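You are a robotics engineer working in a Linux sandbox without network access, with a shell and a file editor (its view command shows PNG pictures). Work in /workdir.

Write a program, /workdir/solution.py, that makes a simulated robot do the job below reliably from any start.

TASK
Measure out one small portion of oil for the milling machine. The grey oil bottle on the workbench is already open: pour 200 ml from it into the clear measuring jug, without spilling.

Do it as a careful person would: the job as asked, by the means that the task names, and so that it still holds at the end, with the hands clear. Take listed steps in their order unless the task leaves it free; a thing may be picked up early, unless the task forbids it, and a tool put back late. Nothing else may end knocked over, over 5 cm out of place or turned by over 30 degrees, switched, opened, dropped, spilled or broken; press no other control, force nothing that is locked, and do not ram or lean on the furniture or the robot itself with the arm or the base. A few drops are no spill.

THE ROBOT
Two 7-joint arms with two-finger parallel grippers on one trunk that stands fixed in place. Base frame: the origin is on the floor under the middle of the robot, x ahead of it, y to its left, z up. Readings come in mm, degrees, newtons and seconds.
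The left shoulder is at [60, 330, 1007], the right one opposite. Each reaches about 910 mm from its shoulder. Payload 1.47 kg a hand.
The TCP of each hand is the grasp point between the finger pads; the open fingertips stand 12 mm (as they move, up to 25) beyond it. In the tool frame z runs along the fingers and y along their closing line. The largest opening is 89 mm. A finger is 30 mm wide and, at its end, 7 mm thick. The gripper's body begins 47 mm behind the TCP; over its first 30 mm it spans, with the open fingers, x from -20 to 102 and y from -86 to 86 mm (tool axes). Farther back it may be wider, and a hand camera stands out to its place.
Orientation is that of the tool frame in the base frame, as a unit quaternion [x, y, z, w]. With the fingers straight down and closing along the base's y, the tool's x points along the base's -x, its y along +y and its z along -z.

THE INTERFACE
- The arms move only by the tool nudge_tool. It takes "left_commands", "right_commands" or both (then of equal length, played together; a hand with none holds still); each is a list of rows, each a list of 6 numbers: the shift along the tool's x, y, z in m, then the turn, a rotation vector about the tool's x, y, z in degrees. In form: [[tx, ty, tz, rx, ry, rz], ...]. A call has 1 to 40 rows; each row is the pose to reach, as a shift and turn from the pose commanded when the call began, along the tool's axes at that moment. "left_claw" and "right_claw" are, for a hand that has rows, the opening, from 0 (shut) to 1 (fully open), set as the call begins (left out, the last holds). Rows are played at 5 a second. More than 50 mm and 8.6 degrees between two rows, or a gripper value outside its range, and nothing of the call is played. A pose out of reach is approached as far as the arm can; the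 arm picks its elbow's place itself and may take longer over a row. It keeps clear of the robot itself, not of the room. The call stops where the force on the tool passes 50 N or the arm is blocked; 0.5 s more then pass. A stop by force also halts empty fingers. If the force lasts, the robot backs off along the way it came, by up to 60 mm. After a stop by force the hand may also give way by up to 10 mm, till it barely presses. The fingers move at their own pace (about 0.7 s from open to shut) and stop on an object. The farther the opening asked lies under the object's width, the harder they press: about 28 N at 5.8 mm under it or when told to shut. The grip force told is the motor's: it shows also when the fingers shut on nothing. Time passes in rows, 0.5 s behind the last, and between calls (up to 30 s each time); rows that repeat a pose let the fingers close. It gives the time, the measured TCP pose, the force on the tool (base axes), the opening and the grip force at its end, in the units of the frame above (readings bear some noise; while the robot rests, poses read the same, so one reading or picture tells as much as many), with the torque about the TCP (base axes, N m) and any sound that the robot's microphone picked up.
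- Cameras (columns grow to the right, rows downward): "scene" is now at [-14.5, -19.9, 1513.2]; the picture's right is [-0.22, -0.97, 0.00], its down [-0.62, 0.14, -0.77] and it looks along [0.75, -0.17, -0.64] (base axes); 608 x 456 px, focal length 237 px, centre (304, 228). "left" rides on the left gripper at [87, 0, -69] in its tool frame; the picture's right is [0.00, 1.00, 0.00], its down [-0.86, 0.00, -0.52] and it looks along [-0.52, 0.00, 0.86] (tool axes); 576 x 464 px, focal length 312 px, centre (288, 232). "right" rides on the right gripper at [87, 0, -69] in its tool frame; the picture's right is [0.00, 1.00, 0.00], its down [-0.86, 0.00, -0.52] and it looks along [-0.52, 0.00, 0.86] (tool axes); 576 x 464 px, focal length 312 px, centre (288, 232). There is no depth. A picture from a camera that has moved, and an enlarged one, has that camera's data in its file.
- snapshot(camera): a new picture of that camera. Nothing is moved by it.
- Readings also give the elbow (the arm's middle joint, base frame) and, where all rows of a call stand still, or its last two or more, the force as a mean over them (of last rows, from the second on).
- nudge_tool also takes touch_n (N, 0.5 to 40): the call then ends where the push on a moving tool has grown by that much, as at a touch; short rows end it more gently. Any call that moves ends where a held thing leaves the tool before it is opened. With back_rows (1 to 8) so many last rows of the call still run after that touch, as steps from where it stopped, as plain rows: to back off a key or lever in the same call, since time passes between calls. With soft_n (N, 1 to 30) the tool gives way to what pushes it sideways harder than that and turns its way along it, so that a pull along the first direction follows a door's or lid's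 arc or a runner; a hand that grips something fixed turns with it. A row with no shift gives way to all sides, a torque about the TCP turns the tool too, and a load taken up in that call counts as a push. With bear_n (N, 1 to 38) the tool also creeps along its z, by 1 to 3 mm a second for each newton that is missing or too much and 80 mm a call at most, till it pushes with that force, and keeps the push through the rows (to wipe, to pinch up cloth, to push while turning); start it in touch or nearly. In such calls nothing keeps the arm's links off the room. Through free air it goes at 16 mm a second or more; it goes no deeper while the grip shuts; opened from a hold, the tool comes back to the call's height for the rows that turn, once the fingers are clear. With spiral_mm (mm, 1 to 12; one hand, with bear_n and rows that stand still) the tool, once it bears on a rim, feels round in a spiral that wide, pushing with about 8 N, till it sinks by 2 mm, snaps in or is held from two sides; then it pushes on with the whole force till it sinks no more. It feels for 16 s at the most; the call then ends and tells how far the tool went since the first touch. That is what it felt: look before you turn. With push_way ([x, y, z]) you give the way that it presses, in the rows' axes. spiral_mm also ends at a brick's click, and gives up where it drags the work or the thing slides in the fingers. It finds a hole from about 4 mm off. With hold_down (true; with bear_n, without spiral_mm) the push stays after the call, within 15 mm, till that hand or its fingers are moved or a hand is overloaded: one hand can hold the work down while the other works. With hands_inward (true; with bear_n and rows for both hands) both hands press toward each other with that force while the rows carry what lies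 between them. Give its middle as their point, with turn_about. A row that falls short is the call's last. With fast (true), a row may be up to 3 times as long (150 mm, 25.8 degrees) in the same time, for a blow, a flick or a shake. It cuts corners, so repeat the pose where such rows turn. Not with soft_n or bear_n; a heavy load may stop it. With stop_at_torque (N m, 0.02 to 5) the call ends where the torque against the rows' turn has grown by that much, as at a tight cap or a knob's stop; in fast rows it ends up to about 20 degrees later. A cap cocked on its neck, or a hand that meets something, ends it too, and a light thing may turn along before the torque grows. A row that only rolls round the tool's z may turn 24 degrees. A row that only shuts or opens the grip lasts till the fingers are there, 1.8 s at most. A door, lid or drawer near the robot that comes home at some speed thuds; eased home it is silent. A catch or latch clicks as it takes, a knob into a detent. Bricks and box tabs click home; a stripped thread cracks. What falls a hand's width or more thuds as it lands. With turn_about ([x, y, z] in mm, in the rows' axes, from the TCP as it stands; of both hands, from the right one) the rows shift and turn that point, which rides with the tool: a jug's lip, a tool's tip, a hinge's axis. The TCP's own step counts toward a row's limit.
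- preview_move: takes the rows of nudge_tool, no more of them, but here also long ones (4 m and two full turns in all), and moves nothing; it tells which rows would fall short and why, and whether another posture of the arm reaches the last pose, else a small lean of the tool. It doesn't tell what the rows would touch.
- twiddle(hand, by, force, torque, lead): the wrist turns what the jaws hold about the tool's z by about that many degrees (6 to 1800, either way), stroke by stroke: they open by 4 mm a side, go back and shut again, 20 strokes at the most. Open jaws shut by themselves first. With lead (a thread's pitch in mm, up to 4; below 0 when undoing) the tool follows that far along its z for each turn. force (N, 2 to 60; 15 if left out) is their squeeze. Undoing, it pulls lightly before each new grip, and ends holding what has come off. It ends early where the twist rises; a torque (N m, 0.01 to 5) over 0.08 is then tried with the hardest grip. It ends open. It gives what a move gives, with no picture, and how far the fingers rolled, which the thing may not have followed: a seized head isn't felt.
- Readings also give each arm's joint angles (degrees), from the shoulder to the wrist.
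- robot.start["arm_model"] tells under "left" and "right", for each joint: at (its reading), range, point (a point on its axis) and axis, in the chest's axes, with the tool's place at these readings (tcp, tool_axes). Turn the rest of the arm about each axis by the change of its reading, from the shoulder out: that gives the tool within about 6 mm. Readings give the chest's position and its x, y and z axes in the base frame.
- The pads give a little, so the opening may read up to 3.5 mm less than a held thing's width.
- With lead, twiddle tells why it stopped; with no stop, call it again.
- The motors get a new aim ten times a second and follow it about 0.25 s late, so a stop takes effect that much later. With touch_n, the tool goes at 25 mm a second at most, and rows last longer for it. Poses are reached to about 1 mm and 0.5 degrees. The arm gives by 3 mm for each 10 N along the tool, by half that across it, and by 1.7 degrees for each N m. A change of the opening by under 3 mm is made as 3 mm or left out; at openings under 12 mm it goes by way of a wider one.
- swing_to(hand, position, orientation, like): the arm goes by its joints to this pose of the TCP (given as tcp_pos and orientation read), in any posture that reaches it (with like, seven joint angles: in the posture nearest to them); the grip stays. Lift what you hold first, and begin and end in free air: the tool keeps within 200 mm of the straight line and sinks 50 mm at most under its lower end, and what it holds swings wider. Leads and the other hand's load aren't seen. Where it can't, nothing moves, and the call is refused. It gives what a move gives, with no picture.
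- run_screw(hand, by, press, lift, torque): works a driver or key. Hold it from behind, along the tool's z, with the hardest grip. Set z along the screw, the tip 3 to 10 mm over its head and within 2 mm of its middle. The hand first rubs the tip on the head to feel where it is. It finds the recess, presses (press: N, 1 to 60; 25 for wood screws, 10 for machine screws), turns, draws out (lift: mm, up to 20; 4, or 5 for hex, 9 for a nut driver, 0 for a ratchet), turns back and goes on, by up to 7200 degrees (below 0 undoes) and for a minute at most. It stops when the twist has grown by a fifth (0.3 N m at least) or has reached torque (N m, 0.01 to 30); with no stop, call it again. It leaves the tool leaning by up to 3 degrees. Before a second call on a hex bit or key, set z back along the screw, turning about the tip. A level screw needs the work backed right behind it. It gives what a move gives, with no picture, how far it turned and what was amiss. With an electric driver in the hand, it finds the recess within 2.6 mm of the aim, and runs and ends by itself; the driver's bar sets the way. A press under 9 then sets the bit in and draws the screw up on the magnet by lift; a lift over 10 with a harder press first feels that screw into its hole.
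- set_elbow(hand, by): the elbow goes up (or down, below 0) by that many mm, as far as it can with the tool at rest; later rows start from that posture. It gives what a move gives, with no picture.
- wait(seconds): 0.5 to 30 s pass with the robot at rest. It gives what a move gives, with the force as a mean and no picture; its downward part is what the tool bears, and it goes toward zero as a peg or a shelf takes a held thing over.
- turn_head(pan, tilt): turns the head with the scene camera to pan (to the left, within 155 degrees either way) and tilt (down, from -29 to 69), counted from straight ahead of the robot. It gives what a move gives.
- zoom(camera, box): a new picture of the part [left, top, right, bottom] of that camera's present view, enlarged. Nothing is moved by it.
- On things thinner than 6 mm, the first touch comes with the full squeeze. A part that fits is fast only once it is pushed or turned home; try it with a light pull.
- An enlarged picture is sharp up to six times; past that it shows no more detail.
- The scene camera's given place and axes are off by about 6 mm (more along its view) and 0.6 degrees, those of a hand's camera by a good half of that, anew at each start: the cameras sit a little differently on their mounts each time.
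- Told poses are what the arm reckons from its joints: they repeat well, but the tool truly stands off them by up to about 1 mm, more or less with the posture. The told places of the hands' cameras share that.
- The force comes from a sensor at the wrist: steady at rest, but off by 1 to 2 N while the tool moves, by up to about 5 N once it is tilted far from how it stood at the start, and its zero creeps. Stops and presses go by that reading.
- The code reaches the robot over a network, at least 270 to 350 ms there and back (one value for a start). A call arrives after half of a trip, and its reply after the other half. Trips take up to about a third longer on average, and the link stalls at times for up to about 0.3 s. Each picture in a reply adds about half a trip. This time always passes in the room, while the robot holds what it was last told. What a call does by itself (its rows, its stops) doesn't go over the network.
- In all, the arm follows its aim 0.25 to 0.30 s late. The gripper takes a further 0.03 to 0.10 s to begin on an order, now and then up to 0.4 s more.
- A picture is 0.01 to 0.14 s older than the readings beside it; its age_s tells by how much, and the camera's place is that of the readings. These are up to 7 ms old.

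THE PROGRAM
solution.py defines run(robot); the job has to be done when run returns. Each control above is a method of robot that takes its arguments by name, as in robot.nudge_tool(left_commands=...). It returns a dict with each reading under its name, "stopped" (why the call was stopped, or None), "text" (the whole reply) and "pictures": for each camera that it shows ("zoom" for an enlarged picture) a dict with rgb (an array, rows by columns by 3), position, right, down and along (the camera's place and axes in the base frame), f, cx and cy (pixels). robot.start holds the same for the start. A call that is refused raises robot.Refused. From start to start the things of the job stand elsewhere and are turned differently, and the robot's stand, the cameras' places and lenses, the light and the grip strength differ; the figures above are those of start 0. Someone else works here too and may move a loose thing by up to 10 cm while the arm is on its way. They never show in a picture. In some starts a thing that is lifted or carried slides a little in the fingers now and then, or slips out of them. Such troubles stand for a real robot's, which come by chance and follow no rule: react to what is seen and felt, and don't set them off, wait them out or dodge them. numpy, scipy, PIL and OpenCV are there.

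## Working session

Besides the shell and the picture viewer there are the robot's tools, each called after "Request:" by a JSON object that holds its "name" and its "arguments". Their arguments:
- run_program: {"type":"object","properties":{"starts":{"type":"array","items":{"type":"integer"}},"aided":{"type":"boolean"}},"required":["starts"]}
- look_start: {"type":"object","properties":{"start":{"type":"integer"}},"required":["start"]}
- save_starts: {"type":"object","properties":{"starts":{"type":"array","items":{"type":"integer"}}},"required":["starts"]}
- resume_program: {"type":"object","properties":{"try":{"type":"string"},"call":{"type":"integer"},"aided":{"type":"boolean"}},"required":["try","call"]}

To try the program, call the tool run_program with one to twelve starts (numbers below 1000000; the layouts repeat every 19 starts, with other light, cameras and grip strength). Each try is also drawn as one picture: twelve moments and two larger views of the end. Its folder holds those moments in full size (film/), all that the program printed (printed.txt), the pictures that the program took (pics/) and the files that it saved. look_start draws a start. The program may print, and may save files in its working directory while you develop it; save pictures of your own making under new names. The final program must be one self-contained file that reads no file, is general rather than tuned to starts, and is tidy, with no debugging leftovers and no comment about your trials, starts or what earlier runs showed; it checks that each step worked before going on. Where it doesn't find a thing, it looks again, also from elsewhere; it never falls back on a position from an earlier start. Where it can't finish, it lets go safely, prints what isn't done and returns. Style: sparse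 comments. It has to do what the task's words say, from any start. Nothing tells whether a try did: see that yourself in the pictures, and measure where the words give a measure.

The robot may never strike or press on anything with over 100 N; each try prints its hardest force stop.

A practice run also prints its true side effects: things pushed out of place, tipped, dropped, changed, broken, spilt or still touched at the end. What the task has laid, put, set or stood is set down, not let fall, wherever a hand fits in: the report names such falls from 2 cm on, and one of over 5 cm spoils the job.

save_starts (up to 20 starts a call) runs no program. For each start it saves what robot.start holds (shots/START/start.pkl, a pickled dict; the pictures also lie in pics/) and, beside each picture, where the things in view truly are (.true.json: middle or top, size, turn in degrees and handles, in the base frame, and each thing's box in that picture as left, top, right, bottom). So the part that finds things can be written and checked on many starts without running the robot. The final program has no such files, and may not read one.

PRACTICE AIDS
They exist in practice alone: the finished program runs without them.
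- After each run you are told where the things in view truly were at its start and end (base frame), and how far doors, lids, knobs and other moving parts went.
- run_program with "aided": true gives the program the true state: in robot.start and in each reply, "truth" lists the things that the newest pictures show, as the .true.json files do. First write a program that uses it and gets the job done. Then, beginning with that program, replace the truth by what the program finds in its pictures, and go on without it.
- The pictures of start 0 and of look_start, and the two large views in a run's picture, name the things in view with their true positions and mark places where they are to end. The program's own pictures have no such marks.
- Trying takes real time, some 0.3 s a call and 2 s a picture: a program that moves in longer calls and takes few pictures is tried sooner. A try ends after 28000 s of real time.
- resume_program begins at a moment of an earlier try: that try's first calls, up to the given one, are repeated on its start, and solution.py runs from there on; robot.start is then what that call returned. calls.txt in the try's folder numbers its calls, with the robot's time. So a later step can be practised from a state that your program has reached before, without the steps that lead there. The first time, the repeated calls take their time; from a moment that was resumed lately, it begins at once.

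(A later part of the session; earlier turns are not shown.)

```bash
cd /workdir/dev; cat p6_plan.py
```

```text
# ---------------------------------------------------------------- planning

LIFT = 22.0
SEEDS = np.array([[-swivel, 15, swivel, 110, *wrist] for swivel in (0, -35, 35)
                  for wrist in ((0, 10, 0), (80, 60, -80), (-80, 60, 80), (80, -50, -80), (-80, -50, 80))], float)


class Grasp:
    """A way to hold the bottle: tool poses in the bottle's frame."""

    def __init__(self, heading, pitch, by_neck=False):
        R, p = aim(heading, pitch), np.radians(pitch)
        if by_neck:
            tcp = (198 + 15 * np.cos(p) + 23 * np.sin(p)) * UP - 10 * np.cos(p) * flat(heading)
        else:
            tcp = 90 * UP - (24 + 0.6 * max(pitch - 15, 0)) * flat(heading)
        self.tool, self.heading, self.by_neck = pose(R, tcp), heading, by_neck
        self.before = shifted(self.tool, -(80 if by_neck else 110) * R[:, 2])
        self.above = shifted(self.before, (40 if by_neck else 130) * UP)
        self.way_in = np.r_[[self.above], blend(self.above, self.before, shares(3)), blend(self.before, self.tool, shares(4))]
        self.width = 35 if by_neck else 57
        self.facing = standing(np.zeros(3), heading)
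        self.cost = 250 if by_neck else 2 * abs(pitch - 15)


SIDE_GRASPS = [Grasp(heading, pitch) for heading in (0, 180) for pitch in (15, 5, 25)]
NECK_GRASPS = [Grasp(heading, pitch, True) for heading in range(0, 360, 30) for pitch in (30, 50)]


def pouring(jug, heading, tilt):
    """The bottle's pose at a tilt: from upright on the jug's left to its lip over the jug's middle."""
    way, rim = flat(heading - 90), jug[:3, 3] + JUG_HEIGHT * jug[:3, 2]
    R = rot(UP, heading) @ rot([1, 0, 0], tilt)
    if tilt >= 45:
        lip = rim - 12 * way + np.interp(tilt, [45, 55, 65, 75, 88], [157, 128, 96, 66, 38]) * UP
        return pose(R, lip - R @ LIP)
    over, s = pouring(jug, heading, 45) @ [0, 0, 110, 1], tilt / 45
    beside = jug[:3, 3] - 160 * way + (110 + LIFT + 2) * UP
    return pose(R, beside + (over[:3] - beside) * [s ** 1.7, s ** 1.7, s ** 0.8] - 110 * R[:, 2])


class Planner:
    def __init__(self, arms, room, eye):
        self.arms, self.room, self.eye = arms, room, eye
        self.random = np.random.default_rng(0)

    def clearance(self, arm, q, bottle=None, holding=False):
        """The least gap between the arm and anything else."""
        P, radii = arm.chain.balls(q, holding)
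        other = self.arms["left" if arm.name == "right" else "right"]
        gaps = [self.room.off_things(P), self.room.off_furniture(P)]
        gaps += [np.linalg.norm(P - c, axis=-1) - r - 15 for c, r in list(zip(*other.chain.balls(other.q)))[4::2]]
        if bottle is not None:
            gaps.append(off_bottle(bottle, P))
        gaps = np.min(gaps, axis=0) - radii
        trunk = np.hypot(P[..., 0], np.maximum(np.abs(P[..., 1]) - 330, 0)) - 130 - radii
        return np.minimum(gaps.min(axis=-1), trunk[..., 6:].min(axis=-1))

    def room_for(self, bottles):
        return (self.room.off_things(placed(bottles, BOTTLE_BALLS[:, :3])) - BOTTLE_BALLS[:, 3]).min(axis=-1)

    def gaps(self, arm, paths, postures, held):
        gaps = self.clearance(arm, postures, holding=held is not None)
        return gaps if held is None else np.minimum(gaps, self.room_for(paths @ held))

    def rate(self, arm, paths, q, held=None, least=8.0):
        """A cost for each path (infinite where it can't be taken) and the postures along it."""
        postures, miss = arm.chain.follow(paths, q)
        gaps = self.gaps(arm, paths, postures, held)
        slack = np.minimum(postures - arm.chain.low, arm.chain.high - postures).min(axis=(1, 2))
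        tight = np.maximum(45 - gaps, 0) ** 2
        cost = 0.3 * (tight.mean(axis=1) + tight.max(axis=1)) + np.maximum(25 - slack, 0) ** 2 + 60 * miss.max(axis=1)
        cost += 0.15 * np.abs(np.diff(postures, axis=1)).sum(axis=(1, 2))
        return np.where((gaps.min(axis=1) < least) | (miss.max(axis=1) > 4), np.inf, cost), postures

    def carried_to(self, arm, start, goals, q):
        return arm.chain.follow(blend(start, goals, shares(14)), q)[0][:, -1]

    def swing_way(self, arm, like, bottle):
        """Postures to swing through, the last being like; the first is left out where the way is free."""
        via = (arm.q + like) / 2 + self.random.normal(0, 22, (150, 7)) * (np.arange(150) > 0)[:, None]
        s = shares(12)[:, None]
        ways = np.concatenate([arm.q + s * (via - arm.q)[:, None], via[:, None] + s * (like - via)[:, None]], axis=1)
        gaps = self.clearance(arm, ways, bottle)
        enough = min(40, self.clearance(arm, np.array([arm.q, like]), bottle).min() - 8)
        cost = 10 * np.maximum(enough - gaps.min(axis=1), 0) + 0.3 * np.abs(via - via[0]).sum(axis=1)
        cost[np.any((via < arm.chain.low + 5) | (via > arm.chain.high - 5), axis=1) & (np.arange(150) > 0)] = np.inf
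        k = cost.argmin()
        if gaps[k].min() < min(enough, 15):
            raise Setback(f"the {arm.name} arm finds no free way")
        return [via[k], like] if k else [like]

    def route(self, arm, goal, held):
        """Legs of poses that take the bottle to the tool's goal, low and over bare bench."""
        ends = np.array([arm.T, goal])
        least = min(0, self.gaps(arm, ends, np.r_[[arm.q], self.carried_to(arm, arm.T, ends[1:], arm.q)], held).min() - 3)
        best, cost = np.zeros((2, 4)), np.inf
        for size in (1, 1, 0.5, 0.25):
            bends = best + self.random.normal(0, [130, 130, 70, 30], (130, 2, 4)) * (size if cost < np.inf else 1.3)
            bends[:3] = best, np.zeros((2, 4)), [[0, 0, 300, 0]] * 2
            bends[..., 2] = np.maximum(bends[..., 2], 0)
            paths = curves(arm.T, goal, bends, eased(22))
            foot = (paths @ held)[..., :3, 3]
            costs = self.rate(arm, paths, arm.q, held, least)[0] + 2.5 * foot[..., 2].max(axis=1)
            costs += 6 * np.maximum(self.room.front + 35 - foot[..., 0], 0).max(axis=1)
            costs += 4 * np.maximum(45 - self.room.off_edge(foot), 0).mean(axis=1)
            costs += 0.3 * np.linalg.norm(np.diff(foot, axis=1), axis=2).sum(axis=1)
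            best, cost = bends[costs.argmin()], costs.min()
        if cost == np.inf:
            raise Setback("there is no free way for the bottle")
        s = np.linspace(0, 1, 61)
        fine = curves(arm.T, goal, best[None], s)[0]
        rows = np.r_[0, np.cumsum([np.max(np.divide(gap(a, b), (18, 3.5))) + 1e-6 for a, b in zip(fine, fine[1:])])]
        count = int(rows[-1] / 11) + 1
        leg = eased(int(rows[-1] / count) + 2)
        return [curves(arm.T, goal, best[None], np.interp((k + leg) * rows[-1] / count, rows, s))[0] @ held
                for k in range(count)]

    def rate_grasps(self, arm, bottles, grasps, seeds):
        """Costs for taking hold of standing bottles, and the postures on the way in."""
        paths = bottles[..., None, :, :] @ np.array([g.way_in for g in grasps])
        cost, postures = self.rate(arm, paths, arm.chain.elbow_up(paths[:, 0], seeds))
        return cost + [g.cost for g in grasps] + 0.15 * np.abs(postures[:, 0] - arm.q).sum(axis=1), postures

    def holds(self, arm, bottle, grasps, count):
        """The best ways to take the bottle, as cost, grasp and postures."""
        grasps = [g for g in grasps for _ in SEEDS]
        cost, postures = self.rate_grasps(arm, bottle, grasps, np.resize(SEEDS, (len(grasps), 7)))
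        chosen = []
        for k in np.argsort(cost)[:np.isfinite(cost).sum()]:
            if len(chosen) < count and all(np.abs(postures[k, 0] - p[0]).max() > 12 for _, _, p in chosen):
                chosen.append((cost[k], grasps[k], postures[k]))
        return chosen

    def rate_pours(self, arm, tool, held, q):
        """The cost and heading of the best pour for a bottle that is held like this."""
        headings = np.arange(-60, 11, 10)
        jug = self.room.jug
        paths = np.array([[pouring(jug, h, tilt) for tilt in range(0, 106, 7)] for h in headings]) @ np.linalg.inv(held)
        cost, postures = self.rate(arm, paths, self.carried_to(arm, tool, paths[:, 0], q), held, least=0)
        P, radii = arm.chain.balls(postures[:, 8:])
        sight = unit(jug[:3, 3] + 30 * UP - self.eye)
        beside = (np.linalg.norm(np.cross(P - self.eye, sight), axis=-1) - radii).min(axis=(1, 2))
        cost += np.maximum(60 - beside, 0) ** 2 + 2 * np.abs(headings + 25)
        return cost.min(), headings[cost.argmin()]

    def pouring_hold(self, bottle):
        """The side grasp and posture with which the left hand can take the bottle and pour, or None."""
        arm, options = self.arms["left"], [(np.inf,)]
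        for cost, grasp, postures in self.holds(arm, bottle, SIDE_GRASPS, 8):
            if cost < 600:
                held = np.linalg.inv(grasp.tool) @ grasp.facing
                cost += self.rate_pours(arm, bottle @ grasp.tool, held, postures[-1])[0]
                options += [(cost, grasp, postures[0])] * int(cost < 1500)
        return min(options, key=lambda option: option[0])[1:] or None

    def free_spots(self, near):
        """Poses on the bare bench where the left hand can take the bottle, with their costs."""
        room = self.room
        feet = grid(np.arange(room.front + 75, room.front + 330, 30), np.arange(-400, 450, 30), room.level).reshape(-1, 3)
        spots = np.concatenate([standing(feet, yaw) for yaw in (-55, -35, -15, 5)])
        bare = room.off_edge(placed(spots, BOTTLE_BALLS[:9:4, :3])).min(axis=1)
        apart = self.room_for(spots)
        keep = (bare > 42) & (apart > 25)
        if not keep.any():
            raise Setback("there is no free spot on the bench")
        spots = spots[keep]
        cost = self.rate_grasps(self.arms["left"], spots, SIDE_GRASPS[:1] * len(spots), SEEDS[0])[0]
        cost += 0.4 * np.linalg.norm(spots[:, :3, 3] - near[:3, 3], axis=1) + 4 * np.maximum(70 - apart[keep], 0)
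        order = np.argsort(cost)[:40]
        return spots[order], cost[order]

    def landing(self, arm, grasp, spot):
        """The spot, or the nearest place to it where the held bottle can stand and the hand get away."""
        offsets = grid(np.arange(-140, 141, 20), np.arange(-140, 141, 20), 0).reshape(-1, 3)
        around = shifted(spot, offsets[np.argsort(np.linalg.norm(offsets, axis=1))])
        bare = self.room.off_edge(placed(around, BOTTLE_BALLS[:9:4, :3])).min(axis=1) > 35
        for spots in (spot[None], around[bare]):
            if len(spots):
                paths = spots[:, None] @ grasp.way_in[::-1]
                cost = self.rate(arm, paths, self.carried_to(arm, arm.T, paths[:, 0], arm.q), least=0)[0]
                free = np.isfinite(cost) & (self.room_for(spots) > 5)
                if free.any():
                    return spots[free.argmax()]
        return spot

    def transfer(self, bottle, spots, costs):
        """The arm, grasp, posture and spot for standing the bottle elsewhere."""
        spots = np.concatenate([spots, spots @ standing(np.zeros(3), 180)])
        costs = np.tile(costs, 2) + np.abs(wrap(yaw_of(spots) - yaw_of(bottle)))
        options = [(np.inf,)]
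        for arm in self.arms.values():
            for cost, grasp, postures in self.holds(arm, bottle, SIDE_GRASPS, 4) + self.holds(arm, bottle, NECK_GRASPS, 8):
                q = self.carried_to(arm, bottle @ grasp.tool, spots @ grasp.tool, postures[-1])
                total = cost + costs + self.rate(arm, spots[:, None] @ grasp.way_in[::-1], q)[0]
                options.append((total.min(), arm, grasp, postures[0], spots[total.argmin()]))
        best = min(options, key=lambda option: option[0])
        if best[0] == np.inf:
            raise Setback("neither hand can move the bottle")
        return best[1:]
```

```bash
cd /workdir/dev; cat p7_job.py
```

```text
# ---------------------------------------------------------------- the oil

# What the bottle can hold at each tilt.
TILTS = np.array([50, 60, 65, 70, 73, 76, 79, 91, 96, 105])
CAPACITY_ML = np.array([990, 950, 920, 874, 835, 778, 687, 142, -30, -200])
# The stream weakens by a factor of e for each FADE_ML that has left, and runs on for a while after the stop.
FADE_ML, AFTERFLOW_S = 110.0, 0.85
# How much more than is missing the tilt has to release, for the pour to take about POUR_S.
MISSING_ML, SURPLUS_ML, POUR_S = (10, 30, 80, 200), (0, 25, 50, 90), 4.7
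# The oil's colour fades out this far under the edge of its surface.
PALE_EDGE = 0.6


def tilt_keeping(ml):
    return float(np.interp(-ml, -CAPACITY_ML, TILTS))


def seconds_left(before, volumes, every):
    """How long the stream needs to reach the target, from evenly timed readings."""
    start, goal, y = (np.exp(np.divide(ml, FADE_ML)) for ml in (before, TARGET_ML, volumes[-6:]))
    t = every * (np.arange(len(y)) - (len(y) - 1) / 2)
    rate = max((t @ y + 0.3 * (goal - start) / POUR_S) / (t @ t + 0.3), 0.01)
    return (goal - y.mean()) / rate - t[-1]


def oil_in(jug, view):
    """The volume in the jug, from the far edge of the oil's surface; a puddle counts as a little."""
    away = jug[:3, 3] - view.eye
    arc = np.degrees(np.arctan2(away[1], away[0])) + np.linspace(-55, 55, 45)
    z = np.arange(-2, 70, 0.25)
    wall = jug[:3, 3] + jug_wall(arc, z[:, None], 3.0) + z[:, None, None] * (jug[:3, 2] - UP)
    blue = view.sample(view.log[..., 2], wall)
    step = ndimage.gaussian_filter1d(np.median(blue[8:] - blue[:-8], axis=1), 1.5)
    k = 1 + step[1:-1].argmax()
    floor = placed(jug, jug_wall(np.arange(0, 360, 10), 4.0, np.arange(10, 50, 5)[:, None]))
    puddle = 30 * (view.sample(view.tint, floor)[..., 1] - view.wood[1] > 0.15).mean()
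    if step[k] < 0.15:
        return puddle
    return max(puddle, np.interp(z[k + 4] + 0.25 * peak(step[k - 1:k + 2]) + PALE_EDGE, MARK_HEIGHTS, MARK_ML))


# ---------------------------------------------------------------- the job

HOME = {"right": (pose(aim(10, 35), [480, -400, 1250]), [5, -40, 0, 130, 0, 40, 0]),
        "left": (pose(aim(-10, 35), [480, 320, 1250]), [12, -40, 0, 130, 0, 40, 0])}
ATTEMPTS = 10


class JugMoved(Setback):
    pass


class Hold:
    """The bottle in a hand; between the pads it may slip down, slip outward and pitch."""

    def __init__(self, arm, grasp):
        self.arm, self.grasp, self.slip = arm, grasp, np.zeros(3)
        self.held = np.linalg.inv(grasp.tool)

    def bottle(self):
        return self.arm.at @ self.held

    def insecure(self):
        return np.any(np.abs(self.slip) > [36, 16, 14])

    def helds(self, slips):
        down, out, pitch = slips.T
        slides = pose(np.eye(3), np.outer(out, flat(self.grasp.heading)) - np.outer(down, UP))
        return pose(rot([0, 1, 0], pitch), np.zeros(3)) @ np.linalg.inv(self.grasp.tool) @ slides

    def match(self, views, slips, band):
        bottles, aside = self.arm.at @ self.helds(slips), 1.5 * band * self.arm.at[:3, 1]
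        each = [np.max([edge_strength(v, shifted(bottles, k * aside), band) for k in (-1, 0, 1)], axis=0) for v in views]
        return np.mean(each, axis=0) - 0.015 * np.sqrt(np.abs(slips - self.slip) @ [1, 2, 3])

    def track(self, views):
        coarse = [lattice([down], range(-4, 25, 4), range(-18, 19, 3)) for down in range(0, 100, 4)]
        scores = np.concatenate([self.match(views, slips, 2) for slips in coarse])
        seeds = np.r_[[self.slip], np.concatenate(coarse)[np.argsort(-scores)[:3]]]
        fine = seeds[:, None] + lattice(range(-4, 5), range(-3, 4), range(-2, 3))
        scores = np.concatenate([self.match(views, slips, 1.1) for slips in fine])
        if scores.max() > 0.38:
            self.slip = np.concatenate(fine)[scores.argmax()]
            self.held = self.helds(self.slip[None])[0]

    def move(self, bottles, **options):
        self.arm.go(bottles @ np.linalg.inv(self.held), **options)


class Eyes:
    def __init__(self, robot, arms):
        self.robot, self.arms = robot, arms
        self.mounts, self.wood, self.latest = {}, {}, {}

    def view(self, pic, camera):
        view = View(pic, camera, self.mounts.get(camera, np.zeros(6)), self.wood.get(camera))
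        for arm in self.arms.values():
            if arm.name != camera:
                view.hide(*arm.chain.balls(arm.q, arm.width < 70))
        return view

    def snap(self, camera):
        self.latest[camera] = self.view(self.robot.snapshot(camera=camera)["pictures"][camera], camera)
        return self.latest[camera]

    def zoom(self, at, half, camera="scene"):
        """An enlarged view of what lies within about half mm of a point."""
        whole = self.latest[camera]
        size = np.array(whole.rgb.shape[1::-1])
        box = size * np.clip(2 * half * whole.scale(at) / size[1], 1 / 6, 1)
        corner = np.clip(whole.pixel(at) - box / 2, 0, size - box)
        reply = self.robot.zoom(camera=camera, box=np.r_[corner, corner + box].round().astype(int).tolist())
        return self.view(reply["pictures"]["zoom"], camera)

    def tune(self, views, others):
        """Calibrates the cameras on the views, corrects the others as well, and gives the bench's height."""
        level, self.mounts = calibrate(views, 880.0)
        for v in views + others:
            v.seat(self.mounts[v.camera])
        self.wood = {v.camera: wood_tint(v, level) for v in views}
        for v in views + others:
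            v.wood = self.wood[v.camera]
        return level


class Job:
    def __init__(self, robot):
        self.robot = robot
        self.arms = {name: Arm(robot, name) for name in HOME}
        self.eyes = Eyes(robot, self.arms)
        self.room = self.plan = self.bottle = self.origin = None
        self.hold = self.reach = self.spout = None
        self.content = self.marks = None
        self.tilt, self.poured, self.look_s = 0.0, 0.0, 0.5
        self.measured = self.tidy = False

    # ------------------------------------------------------------ looking

    def hover(self, ahead, inward):
        """Moves both hands to an offset from their resting places."""
        goals = {arm: shifted(HOME[arm.name][0], [ahead, side * dy, 0])
                 for arm, side, dy in zip(self.arms.values(), (1, -1), inward)}
        count = int(max(gap(arm.T, T)[0] for arm, T in goals.items()) / 45) + 1
        reply = self.robot.nudge_tool(**{f"{arm.name}_commands": arm.rows(blend(arm.T, T, shares(count)))
                                         for arm, T in goals.items()})
        for arm, T in goals.items():
            arm.note(reply)
            arm.T = arm.at if arm.stopped else T
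        if reply["stopped"]:
            raise Setback(f"the arms were held up ({reply['stopped']})")

    def seek_jug(self, first, level):
        def views():
            yield first
            for y in (300, -350):
                yield self.eyes.zoom(np.array([720, y, level]), 330)
            for name in ("left", "right"):
                yield self.eyes.snap(name)

        for view in views():
            for guess in jug_guesses(view, level, 3):
                jug = find_jug(self.eyes.zoom(guess[:3, 3] + 70 * UP, 125, view.camera), level, guess)
                if jug is not None:
                    return jug
        if self.room is None:
            raise Setback("the jug isn't seen")
        return self.room.jug  # Hidden for now; it is looked at again before any oil runs.

    def survey(self, attempt):
        """Finds the bench, the bottle, the jug and all that is in the way; each attempt looks from elsewhere."""
        eyes, aside = self.eyes, (0, 1, -1)[attempt % 3]
        hands = []
        for ahead, inward in ((0, (0, 60)), (70, (0, 60)), (70, (200, 230)), (0, (200, 230))):
            self.hover(ahead, np.array(inward) + [30 * aside, -30 * aside])
            hands.append([eyes.snap(name) for name in self.arms])
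        self.hover(0, (0, 0))
        self.robot.turn_head(pan=-3 + 6 * aside, tilt=38)
        head = eyes.snap("scene")
        middle = eyes.zoom(np.array([720, -20 + 50 * aside, 930]), 330)
        views = [middle, *hands[0], *hands[2]]
        level = eyes.tune(views, [head, *hands[1], *hands[3]])
        bottle = find_bottle(views, level)
        if bottle is None:
            raise Setback("no standing bottle is seen")
        clouds = [stereo(a, b, level) for first, second in ((0, 1), (3, 2)) for a, b in zip(hands[first], hands[second])]
        self.room = Room(clouds, views + [head], level, bottle, self.seek_jug(middle, level))
        self.plan, self.bottle = Planner(self.arms, self.room, head.eye), bottle

    def watch_bottle(self, arm, refine=True):
        """Checks that the bottle still stands where it was seen."""
        views = [self.eyes.snap(arm.name), self.eyes.zoom(self.bottle[:3, 3] + 110 * UP, 200)]
        T, share = fit_bottle(views, self.bottle, (10, 10, 0, 0, 0, 10))
        far, turn = gap(T, self.bottle)
        if share < 0.3 or far > 12 or turn > 10:
            found = find_bottle(views, self.room.level, self.bottle)
            self.bottle = self.bottle if found is None else found
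            raise Setback("the bottle isn't where it was")
        if refine:
            self.bottle = T

    def jug_view(self):
        return self.eyes.zoom(self.room.jug[:3, 3] + 110 * UP, 125)

    def watch_jug(self):
        """Checks that the jug stands where it was seen; gives the picture, or None where the jug is hidden."""
        room, view = self.room, self.jug_view()
        T, match = fit_jug(view, room.jug, room.level)
        if match < 0.5:
            T = find_jug(self.eyes.zoom(room.jug[:3, 3] + 70 * UP, 200), room.level, room.jug)
        if T is not None and gap(T, room.jug)[0] > 8:
            room.jug = T
            raise JugMoved("the jug has been moved")
        if match > 0.78:
            room.jug = T
        return view if match > 0.5 else None

    def watch_hold(self):
        hold = self.hold
        hold.track([self.eyes.zoom(placed(hold.bottle(), LIP[None])[0] - 60 * UP, 150), self.eyes.snap(hold.arm.name)])

    # ------------------------------------------------------------ handling

    def swing(self, arm, T, like):
        *via, like = self.plan.swing_way(arm, like, self.bottle) if self.plan else [like]
        for q in via:
            arm.swing(arm.chain.forward(q[None])[0][0], q)
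        arm.swing(T, like)

    def park(self, arm):
        T, like = HOME[arm.name]
        like = arm.chain.solve(T, np.array([like], float), 20)[0][0]
        if gap(arm.T, T)[0] > 3 or np.abs(arm.q - like).max() > 30:
            self.swing(arm, T, like)

    def take(self, arm, grasp, posture):
        self.swing(arm, self.bottle @ grasp.above, posture)
        self.reach = arm, grasp, self.bottle
        for stage, mm in ((grasp.before, 35), (grasp.way_in[-3], 35), (grasp.tool, 14)):
            self.watch_bottle(arm)
            arm.go(line(arm.T, self.bottle @ stage, mm))
        self.watch_bottle(arm, refine=False)
        arm.rest(0.8)
        unladen = arm.force[2]
        arm.grip(0)
        if abs(arm.width - grasp.width) > 6:
            raise Setback("the fingers didn't close on the bottle")
        self.origin = self.bottle if self.origin is None else self.origin
        self.hold = Hold(arm, grasp)
        self.hold.move(line(self.bottle, shifted(self.bottle, LIFT * UP), 5))
        arm.rest(1.2)
        if unladen - arm.force[2] < 1.5:
            self.set_down()
            raise Setback("the bottle didn't come up")
        self.check_hold()

    def check_hold(self):
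        """Follows the bottle's slips; after a long one, stands it on the bench so that it is taken afresh."""
        self.watch_hold()
        x, _, z = self.hold.bottle()[:3, 3] - self.room.level * UP
        if z > 7 and not self.hold.insecure():
            return
        if self.spout and self.tilt > 0:
            self.tip(0, 4)
            self.watch_hold()
        elif z > LIFT + 15 or x < self.room.front + 30:
            return
        self.set_down()
        raise Setback("the bottle has slipped in the fingers")

    def carry(self, bottle):
        hold = self.hold
        self.spout = None
        for leg in self.plan.route(hold.arm, bottle @ np.linalg.inv(hold.held), hold.held):
            hold.move(leg)
            self.check_hold()
            self.watch_jug()

    def set_down(self):
        """Lowers the bottle until it stands, lets go and withdraws."""
        hold, arm = self.hold, self.hold.arm
        now = hold.bottle()
        spot = standing([now[0, 3], now[1, 3], self.room.level], yaw_of(now))
        arm.play(line(arm.T, shifted(spot, -16 * UP) @ np.linalg.inv(hold.held), 1.2), touch_n=3)
        if not arm.stopped:
            raise Setback("the bottle didn't meet the bench")
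        self.bottle = spot
        self.let_go()

    def put_down(self, spot):
        arm = self.hold.arm
        self.carry(shifted(self.plan.landing(arm, self.hold.grasp, spot), LIFT * UP))
        self.set_down()
        self.watch_bottle(arm)
        self.park(arm)

    def let_go(self):
        """Opens the hand and takes it out the way it went in."""
        if self.hold:
            arm, grasp = self.hold.arm, self.hold.grasp
            upright = rot(UP, yaw_of(self.hold.bottle()))
            self.reach = arm, grasp, pose(upright, arm.T[:3, 3] - upright @ grasp.tool[:3, 3])
        arm, grasp, bottle = self.reach
        self.hold = self.reach = self.spout = None
        arm.grip(1)
        way = bottle @ grasp.way_in
        nearest = int(np.argmin([gap(T, arm.T)[0] for T in way]))
        arm.play(line(arm.T, way[min(nearest, 3)], 30))
        arm.go(line(arm.T, shifted(arm.T, (way[0, 2, 3] - arm.T[2, 3]) * UP), 30))

    def move_bottle(self, spots, costs):
        arm, grasp, posture, spot = self.plan.transfer(self.bottle, spots, costs)
        self.take(arm, grasp, posture)
        self.put_down(spot)

    # ------------------------------------------------------------ pouring

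    def tip(self, tilt, step):
        """Tilts the bottle over the jug, by at most step degrees a row."""
        tilts = self.tilt + (tilt - self.tilt) * shares(int(abs(tilt - self.tilt) / step) + 1)
        self.hold.move(np.array([pouring(*self.spout, t) for t in tilts]) @ self.hold.grasp.facing)
        self.tilt = tilt

    def right_bottle(self):
        """Tilts the bottle back, from wherever the pour stands, until no oil can run."""
        self.tilt = np.degrees(np.arccos(min(self.hold.bottle()[2, 2], 1)))
        if self.spout and self.tilt > 46:
            self.tip(45, 5)

    def bring_to_jug(self):
        hold = self.hold
        self.watch_jug()
        cost, heading = self.plan.rate_pours(hold.arm, hold.arm.T, hold.held @ hold.grasp.facing, hold.arm.q)
        if cost == np.inf:
            raise Setback("the jug can't be reached with this hold")
        self.carry(pouring(self.room.jug, heading, 0) @ hold.grasp.facing)
        self.spout, self.tilt = (self.room.jug, heading), 0.0
        self.tip(45, 3.5)
        self.check_hold()
        view = self.watch_jug()
        if view is None:
            raise Setback("the jug is hidden")
        self.marks, self.poured = scale_score(view, self.room.jug[None])[0], oil_in(self.room.jug, view)

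    def read(self):
        """The volume in the jug, whose marks must show about as clearly as they did."""
        view = self.jug_view()
        if scale_score(view, self.room.jug[None])[0] < 0.55 * self.marks:
            raise JugMoved("the jug isn't under the bottle")
        self.poured = oil_in(self.room.jug, view)
        return self.poured

    def gauge(self):
        """Tilts in small steps until the first drops land, which tells how full the bottle is."""
        times = []
        for kept in range(850, 200, -30):
            self.tip(tilt_keeping(kept), 2.5)
            times.append(self.hold.arm.time)
            if self.read() > 3:
                self.content = kept + min(4 * (self.poured - 5), 130)
                if len(times) > 2:
                    self.look_s = 0.55 * (np.diff(times).mean() - 0.7)
                return
        raise Setback("no oil comes")

    def dose(self):
        """Pours briskly, since a cloth at the jug draws oil for as long as it runs, and stops in time."""
        kept = self.content - TARGET_ML - np.interp(TARGET_ML - self.poured, MISSING_ML, SURPLUS_ML)
        for more in (0, 40, 80, 120):
            before, volumes, left = self.poured, [], POUR_S
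            self.tip(tilt_keeping(kept - more), 2.5)
            while len(volumes) < 4 or left < 6 - len(volumes) * self.look_s:
                volumes.append(self.read())
                left = seconds_left(before, volumes, self.look_s) - self.look_s - AFTERFLOW_S
                if left < self.look_s:
                    time.sleep(max(left, 0))
                    self.tip(self.tilt - 24, 6.1)
                    self.hold.arm.rest(3)
                    self.read()
                    return
        raise Setback("too little oil comes")

    def pour(self):
        for _ in range(5):
            try:
                if self.spout is None:
                    self.bring_to_jug()
                if self.content is None:
                    self.gauge()
                if self.poured < TARGET_ML - 14:
                    self.dose()
            except JugMoved:
                self.right_bottle()
                self.spout = None
                continue
            if self.poured >= TARGET_ML - 14:
                self.measured = True
                for tilt in (45, 0):
                    self.tip(tilt, 4)
                    self.check_hold()
                return
        raise Setback("the portion isn't measured out yet")

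    # ------------------------------------------------------------ the whole

    def clear(self):
        """Puts down what is held and takes the hands away."""
        if self.hold:
            self.hold.arm.rest(1)
            if self.hold.arm.width > self.hold.grasp.width - 8:
                self.right_bottle()
                self.watch_hold()
                self.put_down(self.bottle)
        if self.hold or self.reach:
            self.let_go()
        for arm in self.arms.values():
            self.park(arm)

    def work(self, attempt):
        self.clear()
        self.survey(attempt)
        if not self.measured:
            hold = self.plan.pouring_hold(self.bottle)
            if hold is None:
                self.move_bottle(*self.plan.free_spots(self.bottle))
                hold = self.plan.pouring_hold(self.bottle)
            if hold is None:
                raise Setback("the bottle can't be held for pouring")
            self.take(self.arms["left"], *hold)
            self.pour()
            self.put_down(self.bottle)
        if gap(self.bottle, self.origin)[0] > 20 or abs(wrap(yaw_of(self.bottle) - yaw_of(self.origin), 180)) > 15:
            if self.plan.room_for(self.origin) > 5:
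                self.move_bottle(self.origin[None], np.zeros(1))
        self.tidy = True

    def give_up(self):
        """Stands the bottle on the bench, where it came from or else where it is."""
        for step in (self.clear, self.clear, lambda: self.hold and self.set_down(), self.clear):
            try:
                step()
            except (Setback, self.robot.Refused):
                pass

    def report(self):
        if not self.measured:
            print(f"Not done: only about {self.poured:.0f} ml of oil are in the jug.")
        elif self.poured > TARGET_ML + 15:
            print(f"Not done well: about {self.poured:.0f} ml of oil are in the jug, which is too much.")
        else:
            print(f"Done: about {self.poured:.0f} ml of oil are in the jug.")
        if self.origin is not None and not self.tidy:
            print("Not done: the bottle may not be back in its place.")


def run(robot):
    job = Job(robot)
    for attempt in range(ATTEMPTS):
        try:
            job.work(attempt)
            break
        except (Setback, robot.Refused) as trouble:
            print(f"Setback: {trouble}.")
    else:
        job.give_up()
    job.report()
```

```bash
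cd /workdir/dev; cat p1_base.py p4_room.py p5_arm.py hooks.py
```

```text
"""Pours 200 ml of oil from the grey bottle into the measuring jug."""
import time
from functools import cached_property

import cv2
import numpy as np
from scipy import ndimage
from scipy.optimize import least_squares
from scipy.spatial.transform import Rotation as Rot

TARGET_ML = 200.0
UP = np.array([0.0, 0.0, 1.0])


class Setback(Exception):
    """A step that didn't work."""


# ---------------------------------------------------------------- geometry (mm and degrees)

def unit(v):
    return np.asarray(v, float) / np.linalg.norm(v, axis=-1, keepdims=True)


def rot(axis, deg):
    return Rot.from_rotvec(np.multiply.outer(np.radians(deg), axis)).as_matrix()


def flat(deg):
    a = np.radians(deg)
    return np.stack([np.cos(a), np.sin(a), 0 * a], axis=-1)


def wrap(deg, period=360):
    return (deg + period / 2) % period - period / 2


def pose(R, p):
    p = np.asarray(p, float)
    T = np.zeros(np.broadcast_shapes(R.shape[:-2], p.shape[:-1]) + (4, 4))
    T[..., :3, :3], T[..., :3, 3], T[..., 3, 3] = R, p, 1
    return T


def twist(six):
    return pose(Rot.from_rotvec(np.radians(six[3:])).as_matrix(), six[:3])


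def shifted(T, by):
    return pose(T[..., :3, :3], T[..., :3, 3] + by)


def placed(T, points):
    return points @ np.swapaxes(T[..., :3, :3], -1, -2) + T[..., None, :3, 3]


def standing(p, yaw):
    return pose(rot(UP, yaw), p)


def yaw_of(T):
    return np.degrees(np.arctan2(T[..., 1, 0], T[..., 0, 0]))


def aim(heading, pitch):
    """Tool axes with the fingers along the heading, pitched down, and the camera on top."""
    z = flat(heading) * np.cos(np.radians(pitch)) - UP * np.sin(np.radians(pitch))
    y = flat(heading - 90)
    return np.c_[np.cross(y, z), y, z]


def gap(A, B):
    turn = Rot.from_matrix(A[:3, :3].T @ B[:3, :3]).magnitude()
    return np.linalg.norm(A[:3, 3] - B[:3, 3]), np.degrees(turn)


def grid(xs, ys, z):
    gx, gy = np.meshgrid(xs, ys, indexing="ij")
    return np.dstack([gx, gy, np.full(gx.shape, z)]).astype(float)


def lattice(*axes):
    return np.stack(np.meshgrid(*axes), axis=-1).reshape(-1, len(axes))


def peak(three):
    a, b, c = three
    return float(np.clip(0.5 * (a - c) / min(a - 2 * b + c, -1e-9), -1, 1))


def summits(score, count, apart):
    """Indices of the highest local maxima."""
    at = np.argwhere(score == ndimage.maximum_filter(score, 2 * apart + 1))
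    return [tuple(i) for i in at[np.argsort(-score[tuple(at.T)])[:count]]]


# ---------------------------------------------------------------- the room

def local(T, P):
    return (P - T[:3, 3]) @ T[:3, :3]


def outside(*excess):
    """Distance from a shape, given how far a point lies beyond it along its axes."""
    excess = np.array(excess)
    return np.linalg.norm(np.maximum(excess, 0), axis=0) + np.minimum(excess.max(axis=0), 0)


def off_jug(T, P):
    x, y, z = np.moveaxis(local(T, P), -1, 0)
    above = z - JUG_HEIGHT - 2
    return np.min([outside(np.hypot(x, y) - 52 - 0.056 * np.clip(z, 0, JUG_HEIGHT), above),
                   outside(np.hypot(x, y - 50) - 20, above),
                   outside(np.abs(x) - 9, np.abs(y + 78) - 27, z - 135)], axis=0)


def off_bottle(T, P):
    x, y, z = np.moveaxis(local(T, P), -1, 0)
    body = outside(np.abs(x) - 46, np.abs(y) - 17, z - 178) - 12
    return np.minimum(np.maximum(body, (np.abs(x) + z - 213) * 0.707), outside(np.hypot(x, y) - 17, z - LIP[2] - 10))


class Room:
    """The bench and what stands on it, apart from the bottle and the jug."""
    CELL, CORNER, SHAPE = 10.0, np.array([250.0, -850.0]), (100, 165)

    def __init__(self, clouds, views, level, bottle, jug):
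        self.level, self.jug = level, jug
        cells = grid(*[self.CORNER[k] + self.CELL * np.arange(self.SHAPE[k]) for k in (0, 1)], level)
        wooden = np.any([v.sees(cells) & (np.linalg.norm(v.sample(v.tint, cells) - v.wood, axis=2) < 0.12)
                         for v in views], axis=0)
        top = ndimage.binary_opening(self.tally(np.concatenate(clouds))[..., 0] > 10, np.ones((3, 3)))
        if (top & wooden).sum() < 1500:
            raise Setback("too little of the bench is seen")
        self.front = cells[np.argmax(top.sum(axis=1) > 25), 0, 0]
        bench = cells[..., 0] >= self.front
        spread = ndimage.binary_opening(wooden & bench, np.ones((3, 3))).sum(axis=0)
        self.left = cells[0, np.flatnonzero(spread > 8)[-1], 1]
        bench &= cells[..., 1] <= self.left

        heights = []
        for P in clouds:
            count = self.tally(P[(off_bottle(bottle, P) > 28) & (off_jug(jug, P) > 22)])
            heights.append(((count >= 5) * np.arange(count.shape[2])).max(axis=2))
        seconded = np.sort([ndimage.maximum_filter(h, 3) for h in heights], axis=0)[-2]
        self.height = np.minimum(np.max(heights, axis=0), seconded + 3) * bench
        self.height[self.height < np.where(wooden, 4, 2)] = 0
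        air = (np.arange(50) > self.height[..., None]) | (self.height[..., None] == 0)
        self.field = ndimage.distance_transform_edt(air) * self.CELL - 6
        bare = (wooden | (off_bottle(bottle, cells + 20 * UP) < 20)) & bench & (self.height == 0)
        self.bare = ndimage.distance_transform_edt(bare) * self.CELL - 5

    def tally(self, P):
        i, size = np.round(self.index(P)).astype(int), np.r_[self.SHAPE, 32]
        count = np.zeros(size)
        np.add.at(count, tuple(i[:, np.all((i.T >= 0) & (i.T < size), axis=1)]), 1)
        return count

    def index(self, P):
        return np.moveaxis(P - np.r_[self.CORNER, self.level], -1, 0) / self.CELL

    def off_things(self, P):
        clutter = ndimage.map_coordinates(self.field, self.index(P), order=1, mode="nearest")
        return np.minimum(clutter, off_jug(self.jug, P))

    def off_furniture(self, P):
        """From the bench, and from a wall that may stand beyond its left end."""
        x, y, z = np.moveaxis(P, -1, 0)
        return np.minimum(outside(self.front - 10 - x, z - self.level), self.left + 85 - y)

    def off_edge(self, P):
        """How far the bare bench reaches around P."""
        return ndimage.map_coordinates(self.bare, self.index(P)[:2], order=1, mode="nearest")


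# ---------------------------------------------------------------- the arms

# Spheres (x, y, z, radius) around the hand in its tool frame, and around the bottle.
HAND_BALLS = np.array([[0, 0, -250, 48], [0, 0, -200, 44], [0, 0, -150, 50], [0, 20, -100, 42], [0, -20, -100, 42],
                       [45, 0, -100, 22], [87, 0, -69, 25], [0, 62, -55, 26], [0, -62, -55, 26],
                       [0, 52, -22, 18], [0, -52, -22, 18], [0, 44, 2, 15], [0, -44, 2, 15]], float)
BOTTLE_BALLS = np.array([[x, 0, z, 31] for x in (-30, 0, 30) for z in (27, 65, 100, 135)]
                        + [[0, 0, 170, 28], [0, 0, 205, 18]], float)


class Chain:
    """Kinematics of one arm, for many postures at once."""

    def __init__(self, start, hand):
        model = start["arm_model"][hand]
        chest = pose(np.array(start["chest axes"], float).T, start["chest position"])
        self.at = np.array(model["at"], float)
        self.low, self.high = np.array(model["range"], float).T
        self.point = placed(chest, np.array(model["point"], float))
        self.axis = unit(np.array(model["axis"], float) @ chest[:3, :3].T)
        self.tool = chest @ pose(Rot.from_matrix(np.array(model["tool_axes"], float).T).as_matrix(), model["tcp"])
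        self.cross = np.array([np.cross(np.eye(3), a) for a in self.axis])

    def forward(self, q):
        """Tool poses, and a point and the axis of each joint."""
        turn = np.radians(q - self.at)[..., None, None]
        steps = np.eye(3) + np.sin(turn) * self.cross + (1 - np.cos(turn)) * (self.cross @ self.cross)
        R, t = np.tile(np.eye(3), (len(q), 1, 1)), np.zeros((len(q), 3))
        P, A = np.zeros((2, len(q), 7, 3))
        for i in range(7):
            P[:, i], A[:, i] = R @ self.point[i] + t, R @ self.axis[i]
            R = R @ steps[:, i]
            t = P[:, i] - R @ self.point[i]
        return pose(R, t) @ self.tool, P, A

    def solve(self, goal, q, steps, moving=np.ones(7)):
        """Damped inverse kinematics from the postures q; gives postures and their misses in mm."""
        for left in range(steps, -1, -1):
            T, P, A = self.forward(q)
            turn = Rot.from_matrix(goal[..., :3, :3] @ T[:, :3, :3].swapaxes(1, 2)).as_rotvec()
            e = np.c_[goal[..., :3, 3] - T[:, :3, 3], 200 * turn]
            if not left:
                return q, np.linalg.norm(e, axis=1)
            J = np.concatenate([np.cross(A, T[:, None, :3, 3] - P), 200 * A], axis=2) * moving[:, None]
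            dq = np.degrees(J @ np.linalg.solve(J.swapaxes(1, 2) @ J + 150 * np.eye(6), e[..., None]))[..., 0]
            dq /= np.maximum(1, np.abs(dq).max(axis=1, keepdims=True) / 15)
            q = np.clip(q + dq, self.low + 4, self.high - 4)

    def elbow_up(self, goals, seeds):
        """A posture for each goal from each seed, with the third joint held."""
        wrist = goals[:, :3, 3] - 250 * goals[:, :3, 2] - self.point[1]
        q = seeds + np.degrees(np.arctan2(wrist[:, 1], wrist[:, 0]))[:, None] * np.eye(7)[0]
        return self.solve(goals, q, 16, 1 - np.eye(7)[2])[0]

    def follow(self, paths, q):
        """The postures in which the arm tracks each path, and by how much it misses the poses."""
        track = [(np.broadcast_to(q, (len(paths), 7)), None)]
        for goal in paths.swapaxes(0, 1):
            track.append(self.solve(goal, track[-1][0], 3))
        return [np.stack(part, axis=1) for part in zip(*track[1:])]

    def balls(self, q, holding=False):
        """Centres and radii of spheres that cover the arm and hand."""
        T, P, A = self.forward(q.reshape(-1, 7))
        elbow, wrist, hinge, knuckle = P[:, 3], P[:, 5], A[:, 3], A[:, 5]
        fore = A[:, 4] * np.sign(np.sum(A[:, 4] * (wrist - elbow), axis=1))[:, None]
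        arm = [(0.6 * P[:, 2] + 0.4 * P[:, 1] + 30 * A[:, 1], 70), (elbow - 10 * hinge, 55), (elbow + 68 * hinge, 55),
               (wrist - 260 * fore + 45 * hinge, 58), (wrist - 180 * fore, 50),
               (wrist - 95 * fore + 35 * knuckle, 50), (wrist + 55 * knuckle, 48), (wrist, 48)]
        hand = HAND_BALLS[:, :3] * [1, 0.8 if holding else 1, 1]
        centres = np.concatenate([np.stack([c for c, _ in arm], axis=1), placed(T, hand)], axis=1)
        return centres.reshape(q.shape[:-1] + (-1, 3)), np.r_[[r for _, r in arm], HAND_BALLS[:, 3]]


def blend(A, B, s):
    """Poses at the shares s of the straight way from A to B; A and B may be stacks."""
    A, B = np.broadcast_arrays(A[..., None, :, :], B[..., None, :, :])
    turn = Rot.from_matrix((A[..., :3, :3].swapaxes(-1, -2) @ B[..., :3, :3]).reshape(-1, 3, 3)).as_rotvec()
    turn = turn.reshape(A.shape[:-2] + (3,)) * s[:, None]
    R = Rot.from_rotvec(turn.reshape(-1, 3)).as_matrix().reshape(turn.shape + (3,))
    return pose(A[..., :3, :3] @ R, A[..., :3, 3] + (B - A)[..., :3, 3] * s[:, None])


def shares(count):
    return np.arange(1, count + 1) / count


def eased(count):
    s = shares(count)
    return s - 0.8 * np.sin(2 * np.pi * s) / (2 * np.pi)


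def line(A, B, mm, deg=6.0):
    far, turn = gap(A, B)
    return blend(A, B, shares(max(1, int(np.ceil(max(far / mm, turn / deg))))))


def curves(A, B, bends, s):
    """Ways from A to B, bent by offsets (x, y, z, heading) of two control points."""
    off = np.c_[3 * s * (1 - s) ** 2, 3 * s ** 2 * (1 - s)] @ bends
    straight = blend(A, B, s)
    turn = rot(UP, off[..., 3].ravel()).reshape(off.shape[:-1] + (3, 3))
    return pose(turn @ straight[:, :3, :3], straight[:, :3, 3] + off[..., :3])


class Arm:
    def __init__(self, robot, name):
        self.robot, self.name = robot, name
        self.chain = Chain(robot.start, name)
        self.note(robot.start)
        self.T = self.at

    def note(self, reply):
        def told(key):
            return reply[f"{self.name}_{key}"]

        self.at = pose(Rot.from_quat(told("orientation")).as_matrix(), told("tcp_pos"))
        self.q, self.width = np.array(told("joint angles"), float), told("grip_width")
        self.force = np.array(reply.get(f"{self.name}_mean force") or told("wrist_force"), float)
        self.time, self.stopped = reply["time"], reply.get("stopped")

    def rows(self, path):
        steps = np.linalg.inv(self.T) @ path
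        return np.c_[steps[:, :3, 3] / 1000, np.degrees(Rot.from_matrix(steps[:, :3, :3]).as_rotvec())].tolist()

    def play(self, path, claw=None, **options):
        """Goes through the poses; False where it was stopped or fell short."""
        if claw is not None:
            options[f"{self.name}_claw"] = claw
        for first in range(0, len(path), 40):
            part = np.asarray(path[first:first + 40])
            self.note(self.robot.nudge_tool(**{f"{self.name}_commands": self.rows(part)}, **options))
            far, turn = gap(part[-1], self.at)
            if self.stopped or far > 8 or turn > 3:
                self.T = self.at
                return False
            self.T = part[-1]
        return True

    def go(self, path, **options):
        if not self.play(path, **options):
            raise Setback(f"the {self.name} arm was held up ({self.stopped or 'out of reach'})")

    def swing(self, T, like):
        self.note(self.robot.swing_to(hand=self.name, position=T[:3, 3].tolist(), like=list(map(float, like)),
                                      orientation=Rot.from_matrix(T[:3, :3]).as_quat().tolist()))
        self.T = T if gap(T, self.at)[0] < 5 else self.at
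        if self.stopped:
            raise Setback(f"the {self.name} arm was held up ({self.stopped})")

    def grip(self, claw):
        self.play([self.T] * 5, claw=claw)

    def rest(self, seconds):
        self.note(self.robot.wait(seconds=seconds))


# ---- development hooks
import pickle as _pk, time as _tm
_F = open("log.txt", "w")
np.set_printoptions(precision=1, suppress=True, linewidth=200)
def _log(*a):
    print(*[round(float(x), 2) if isinstance(x, (float, np.floating)) else x for x in a], file=_F, flush=True)
Job.log = staticmethod(_log)
_TRUTH = {}
_VIEWS = []
_NOW = {}
def _ps(T):
    return "None" if T is None else "[%.1f %.1f %.1f y%.1f t%.1f]" % (*T[:3, 3], yaw_of(T), np.degrees(np.arccos(min(T[2, 2], 1))))
class _Spy:
    def __init__(s, r): s.r = r; s.start = r.start; s.Refused = r.Refused; s.n = 0
    def __getattr__(s, name):
        def f(**k):
            s.n += 1
            r = getattr(s.r, name)(**k)
            for t in r.get("truth") or []:
                key = (t["centre"], t.get("yaw"), t.get("tilt"))
                old = _TRUTH.get(t["name"]); _NOW[t["name"]] = key
                if t["name"] == "way oil bottle" and _JOB[0] and _JOB[0].hold: continue
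                if old is None and ("bottle" in t["name"] or "jug" in t["name"]) or old is not None and (np.abs(np.array(old[0]) - key[0]).max() > 1.5 or abs((old[1] or 0) - (key[1] or 0)) > 1.5):
                    _log("   TRUTH", t["name"], key)
                _TRUTH[t["name"]] = key if old is None or np.abs(np.array(old[0]) - key[0]).max() > 1.5 or abs((old[1] or 0) - (key[1] or 0)) > 1.5 else old
            if name in ("nudge_tool", "swing_to", "wait"):
                for h in ("left", "right"):
                    if h + "_commands" in k and len(k) < 4 and not ("left_commands" in k and "right_commands" in k) or k.get("hand") == h:
                        _log("  #%d" % s.n, name, h, len(k.get(h + "_commands", [])), r["time"], np.array(r[h + "_tcp_pos"]), np.array(r[h + "_joint angles"]).round().astype(int), "F", np.array(r[h + "_wrist_force"]), "M", r[h + "_moment"], r[h + "_grip_width"], r["stopped"] or "", [l for l in r["text"].split("\n") if "sound" in l or "heard" in l] or "")
            _SPY[0] = s.n
            return r
        return f
_SPY = [0]
def _wrap(cls, name, after):
    old = getattr(cls, name) if cls else globals()[name]
    def f(*a, **k):
        t = _tm.process_time(); r = old(*a, **k); after(r, a, _tm.process_time() - t); return r
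    setattr(cls, name, f) if cls else globals().__setitem__(name, f)
def _keep(v, a, t):
    v.n = _SPY[0]
    _VIEWS.append(dict(n=v.n, camera=v.camera, mount=a[0].mounts.get(v.camera), wood=v.wood, q={k: (x.q, x.width, x.at) for k, x in a[0].arms.items()}, f=v.f, centre=v.centre,
                       jug=_JOB[0].room.jug if _JOB[0].room else None, bottle=_JOB[0].bottle, held=_JOB[0].hold and _JOB[0].hold.held, grasp=_JOB[0].hold and _JOB[0].hold.grasp.tool, tilt=_JOB[0].tilt, time=max(x.time for x in a[0].arms.values()), truth=_NOW.get("way oil bottle"), slip=_JOB[0].hold and _JOB[0].hold.slip, hand=_JOB[0].hold and _JOB[0].hold.arm.name, level=_JOB[0].room.level if _JOB[0].room else None))
    _pk.dump(_VIEWS, open("views.pkl", "wb"))
_JOB = [None]
_wrap(Job, "__init__", lambda r, a, t: _JOB.__setitem__(0, a[0]))
_wrap(Eyes, "view", _keep)
_wrap(Job, "survey", lambda r, a, t: (_log("survey", t, a[0].room.level, a[0].room.front, a[0].room.left, _ps(a[0].bottle), _ps(a[0].room.jug)), _pk.dump((a[0].room.__dict__, a[0].bottle), open("room%d.pkl" % a[1], "wb"))))
_wrap(None, "fit_bottle", lambda r, a, t: len(a[0]) < 3 and _log(" fit_bottle", a[0][0].n, _ps(a[1]), "->", _ps(r[0]), r[1]))
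_wrap(None, "fit_jug", lambda r, a, t: _log(" fit_jug", a[0].n, _ps(r[0]), r[1]))
_wrap(Job, "take", lambda r, a, t: _log("taken", a[1].name, "neck" if a[2].by_neck else "side", a[2].heading))
_wrap(Planner, "pouring_hold", lambda r, a, t: _log("pouring_hold", r is not None, t))
_wrap(Planner, "transfer", lambda r, a, t: _log("transfer", r[0].name, r[1].by_neck, _ps(r[3]), t))
_wrap(Hold, "track", lambda r, a, t: _log(" track", a[1][0].n, a[0].slip, t, (a[0].arm.at @ a[0].held @ [0, 0, 111.5, 1])[:3], _NOW.get("way oil bottle")))
_wrap(Job, "read", lambda r, a, t: _log("dose", a[0].hold.arm.time, a[0].tilt, a[0].content, r, a[0].look_s))
_wrap(None, "seconds_left", lambda r, a, t: _log("  left", r))
_wrap(Planner, "landing", lambda r, a, t: _log("landing", _ps(r), "asked", _ps(a[3]), t))
_wrap(Job, "report", lambda r, a, t: a[0].room and _log("final", oil_in(a[0].room.jug, a[0].jug_view())))
_init = Setback.__init__
Setback.__init__ = lambda s, m: (_init(s, m), _log("setback", m))[0]
_run = run
def run(robot):
    _run(_Spy(robot))
```

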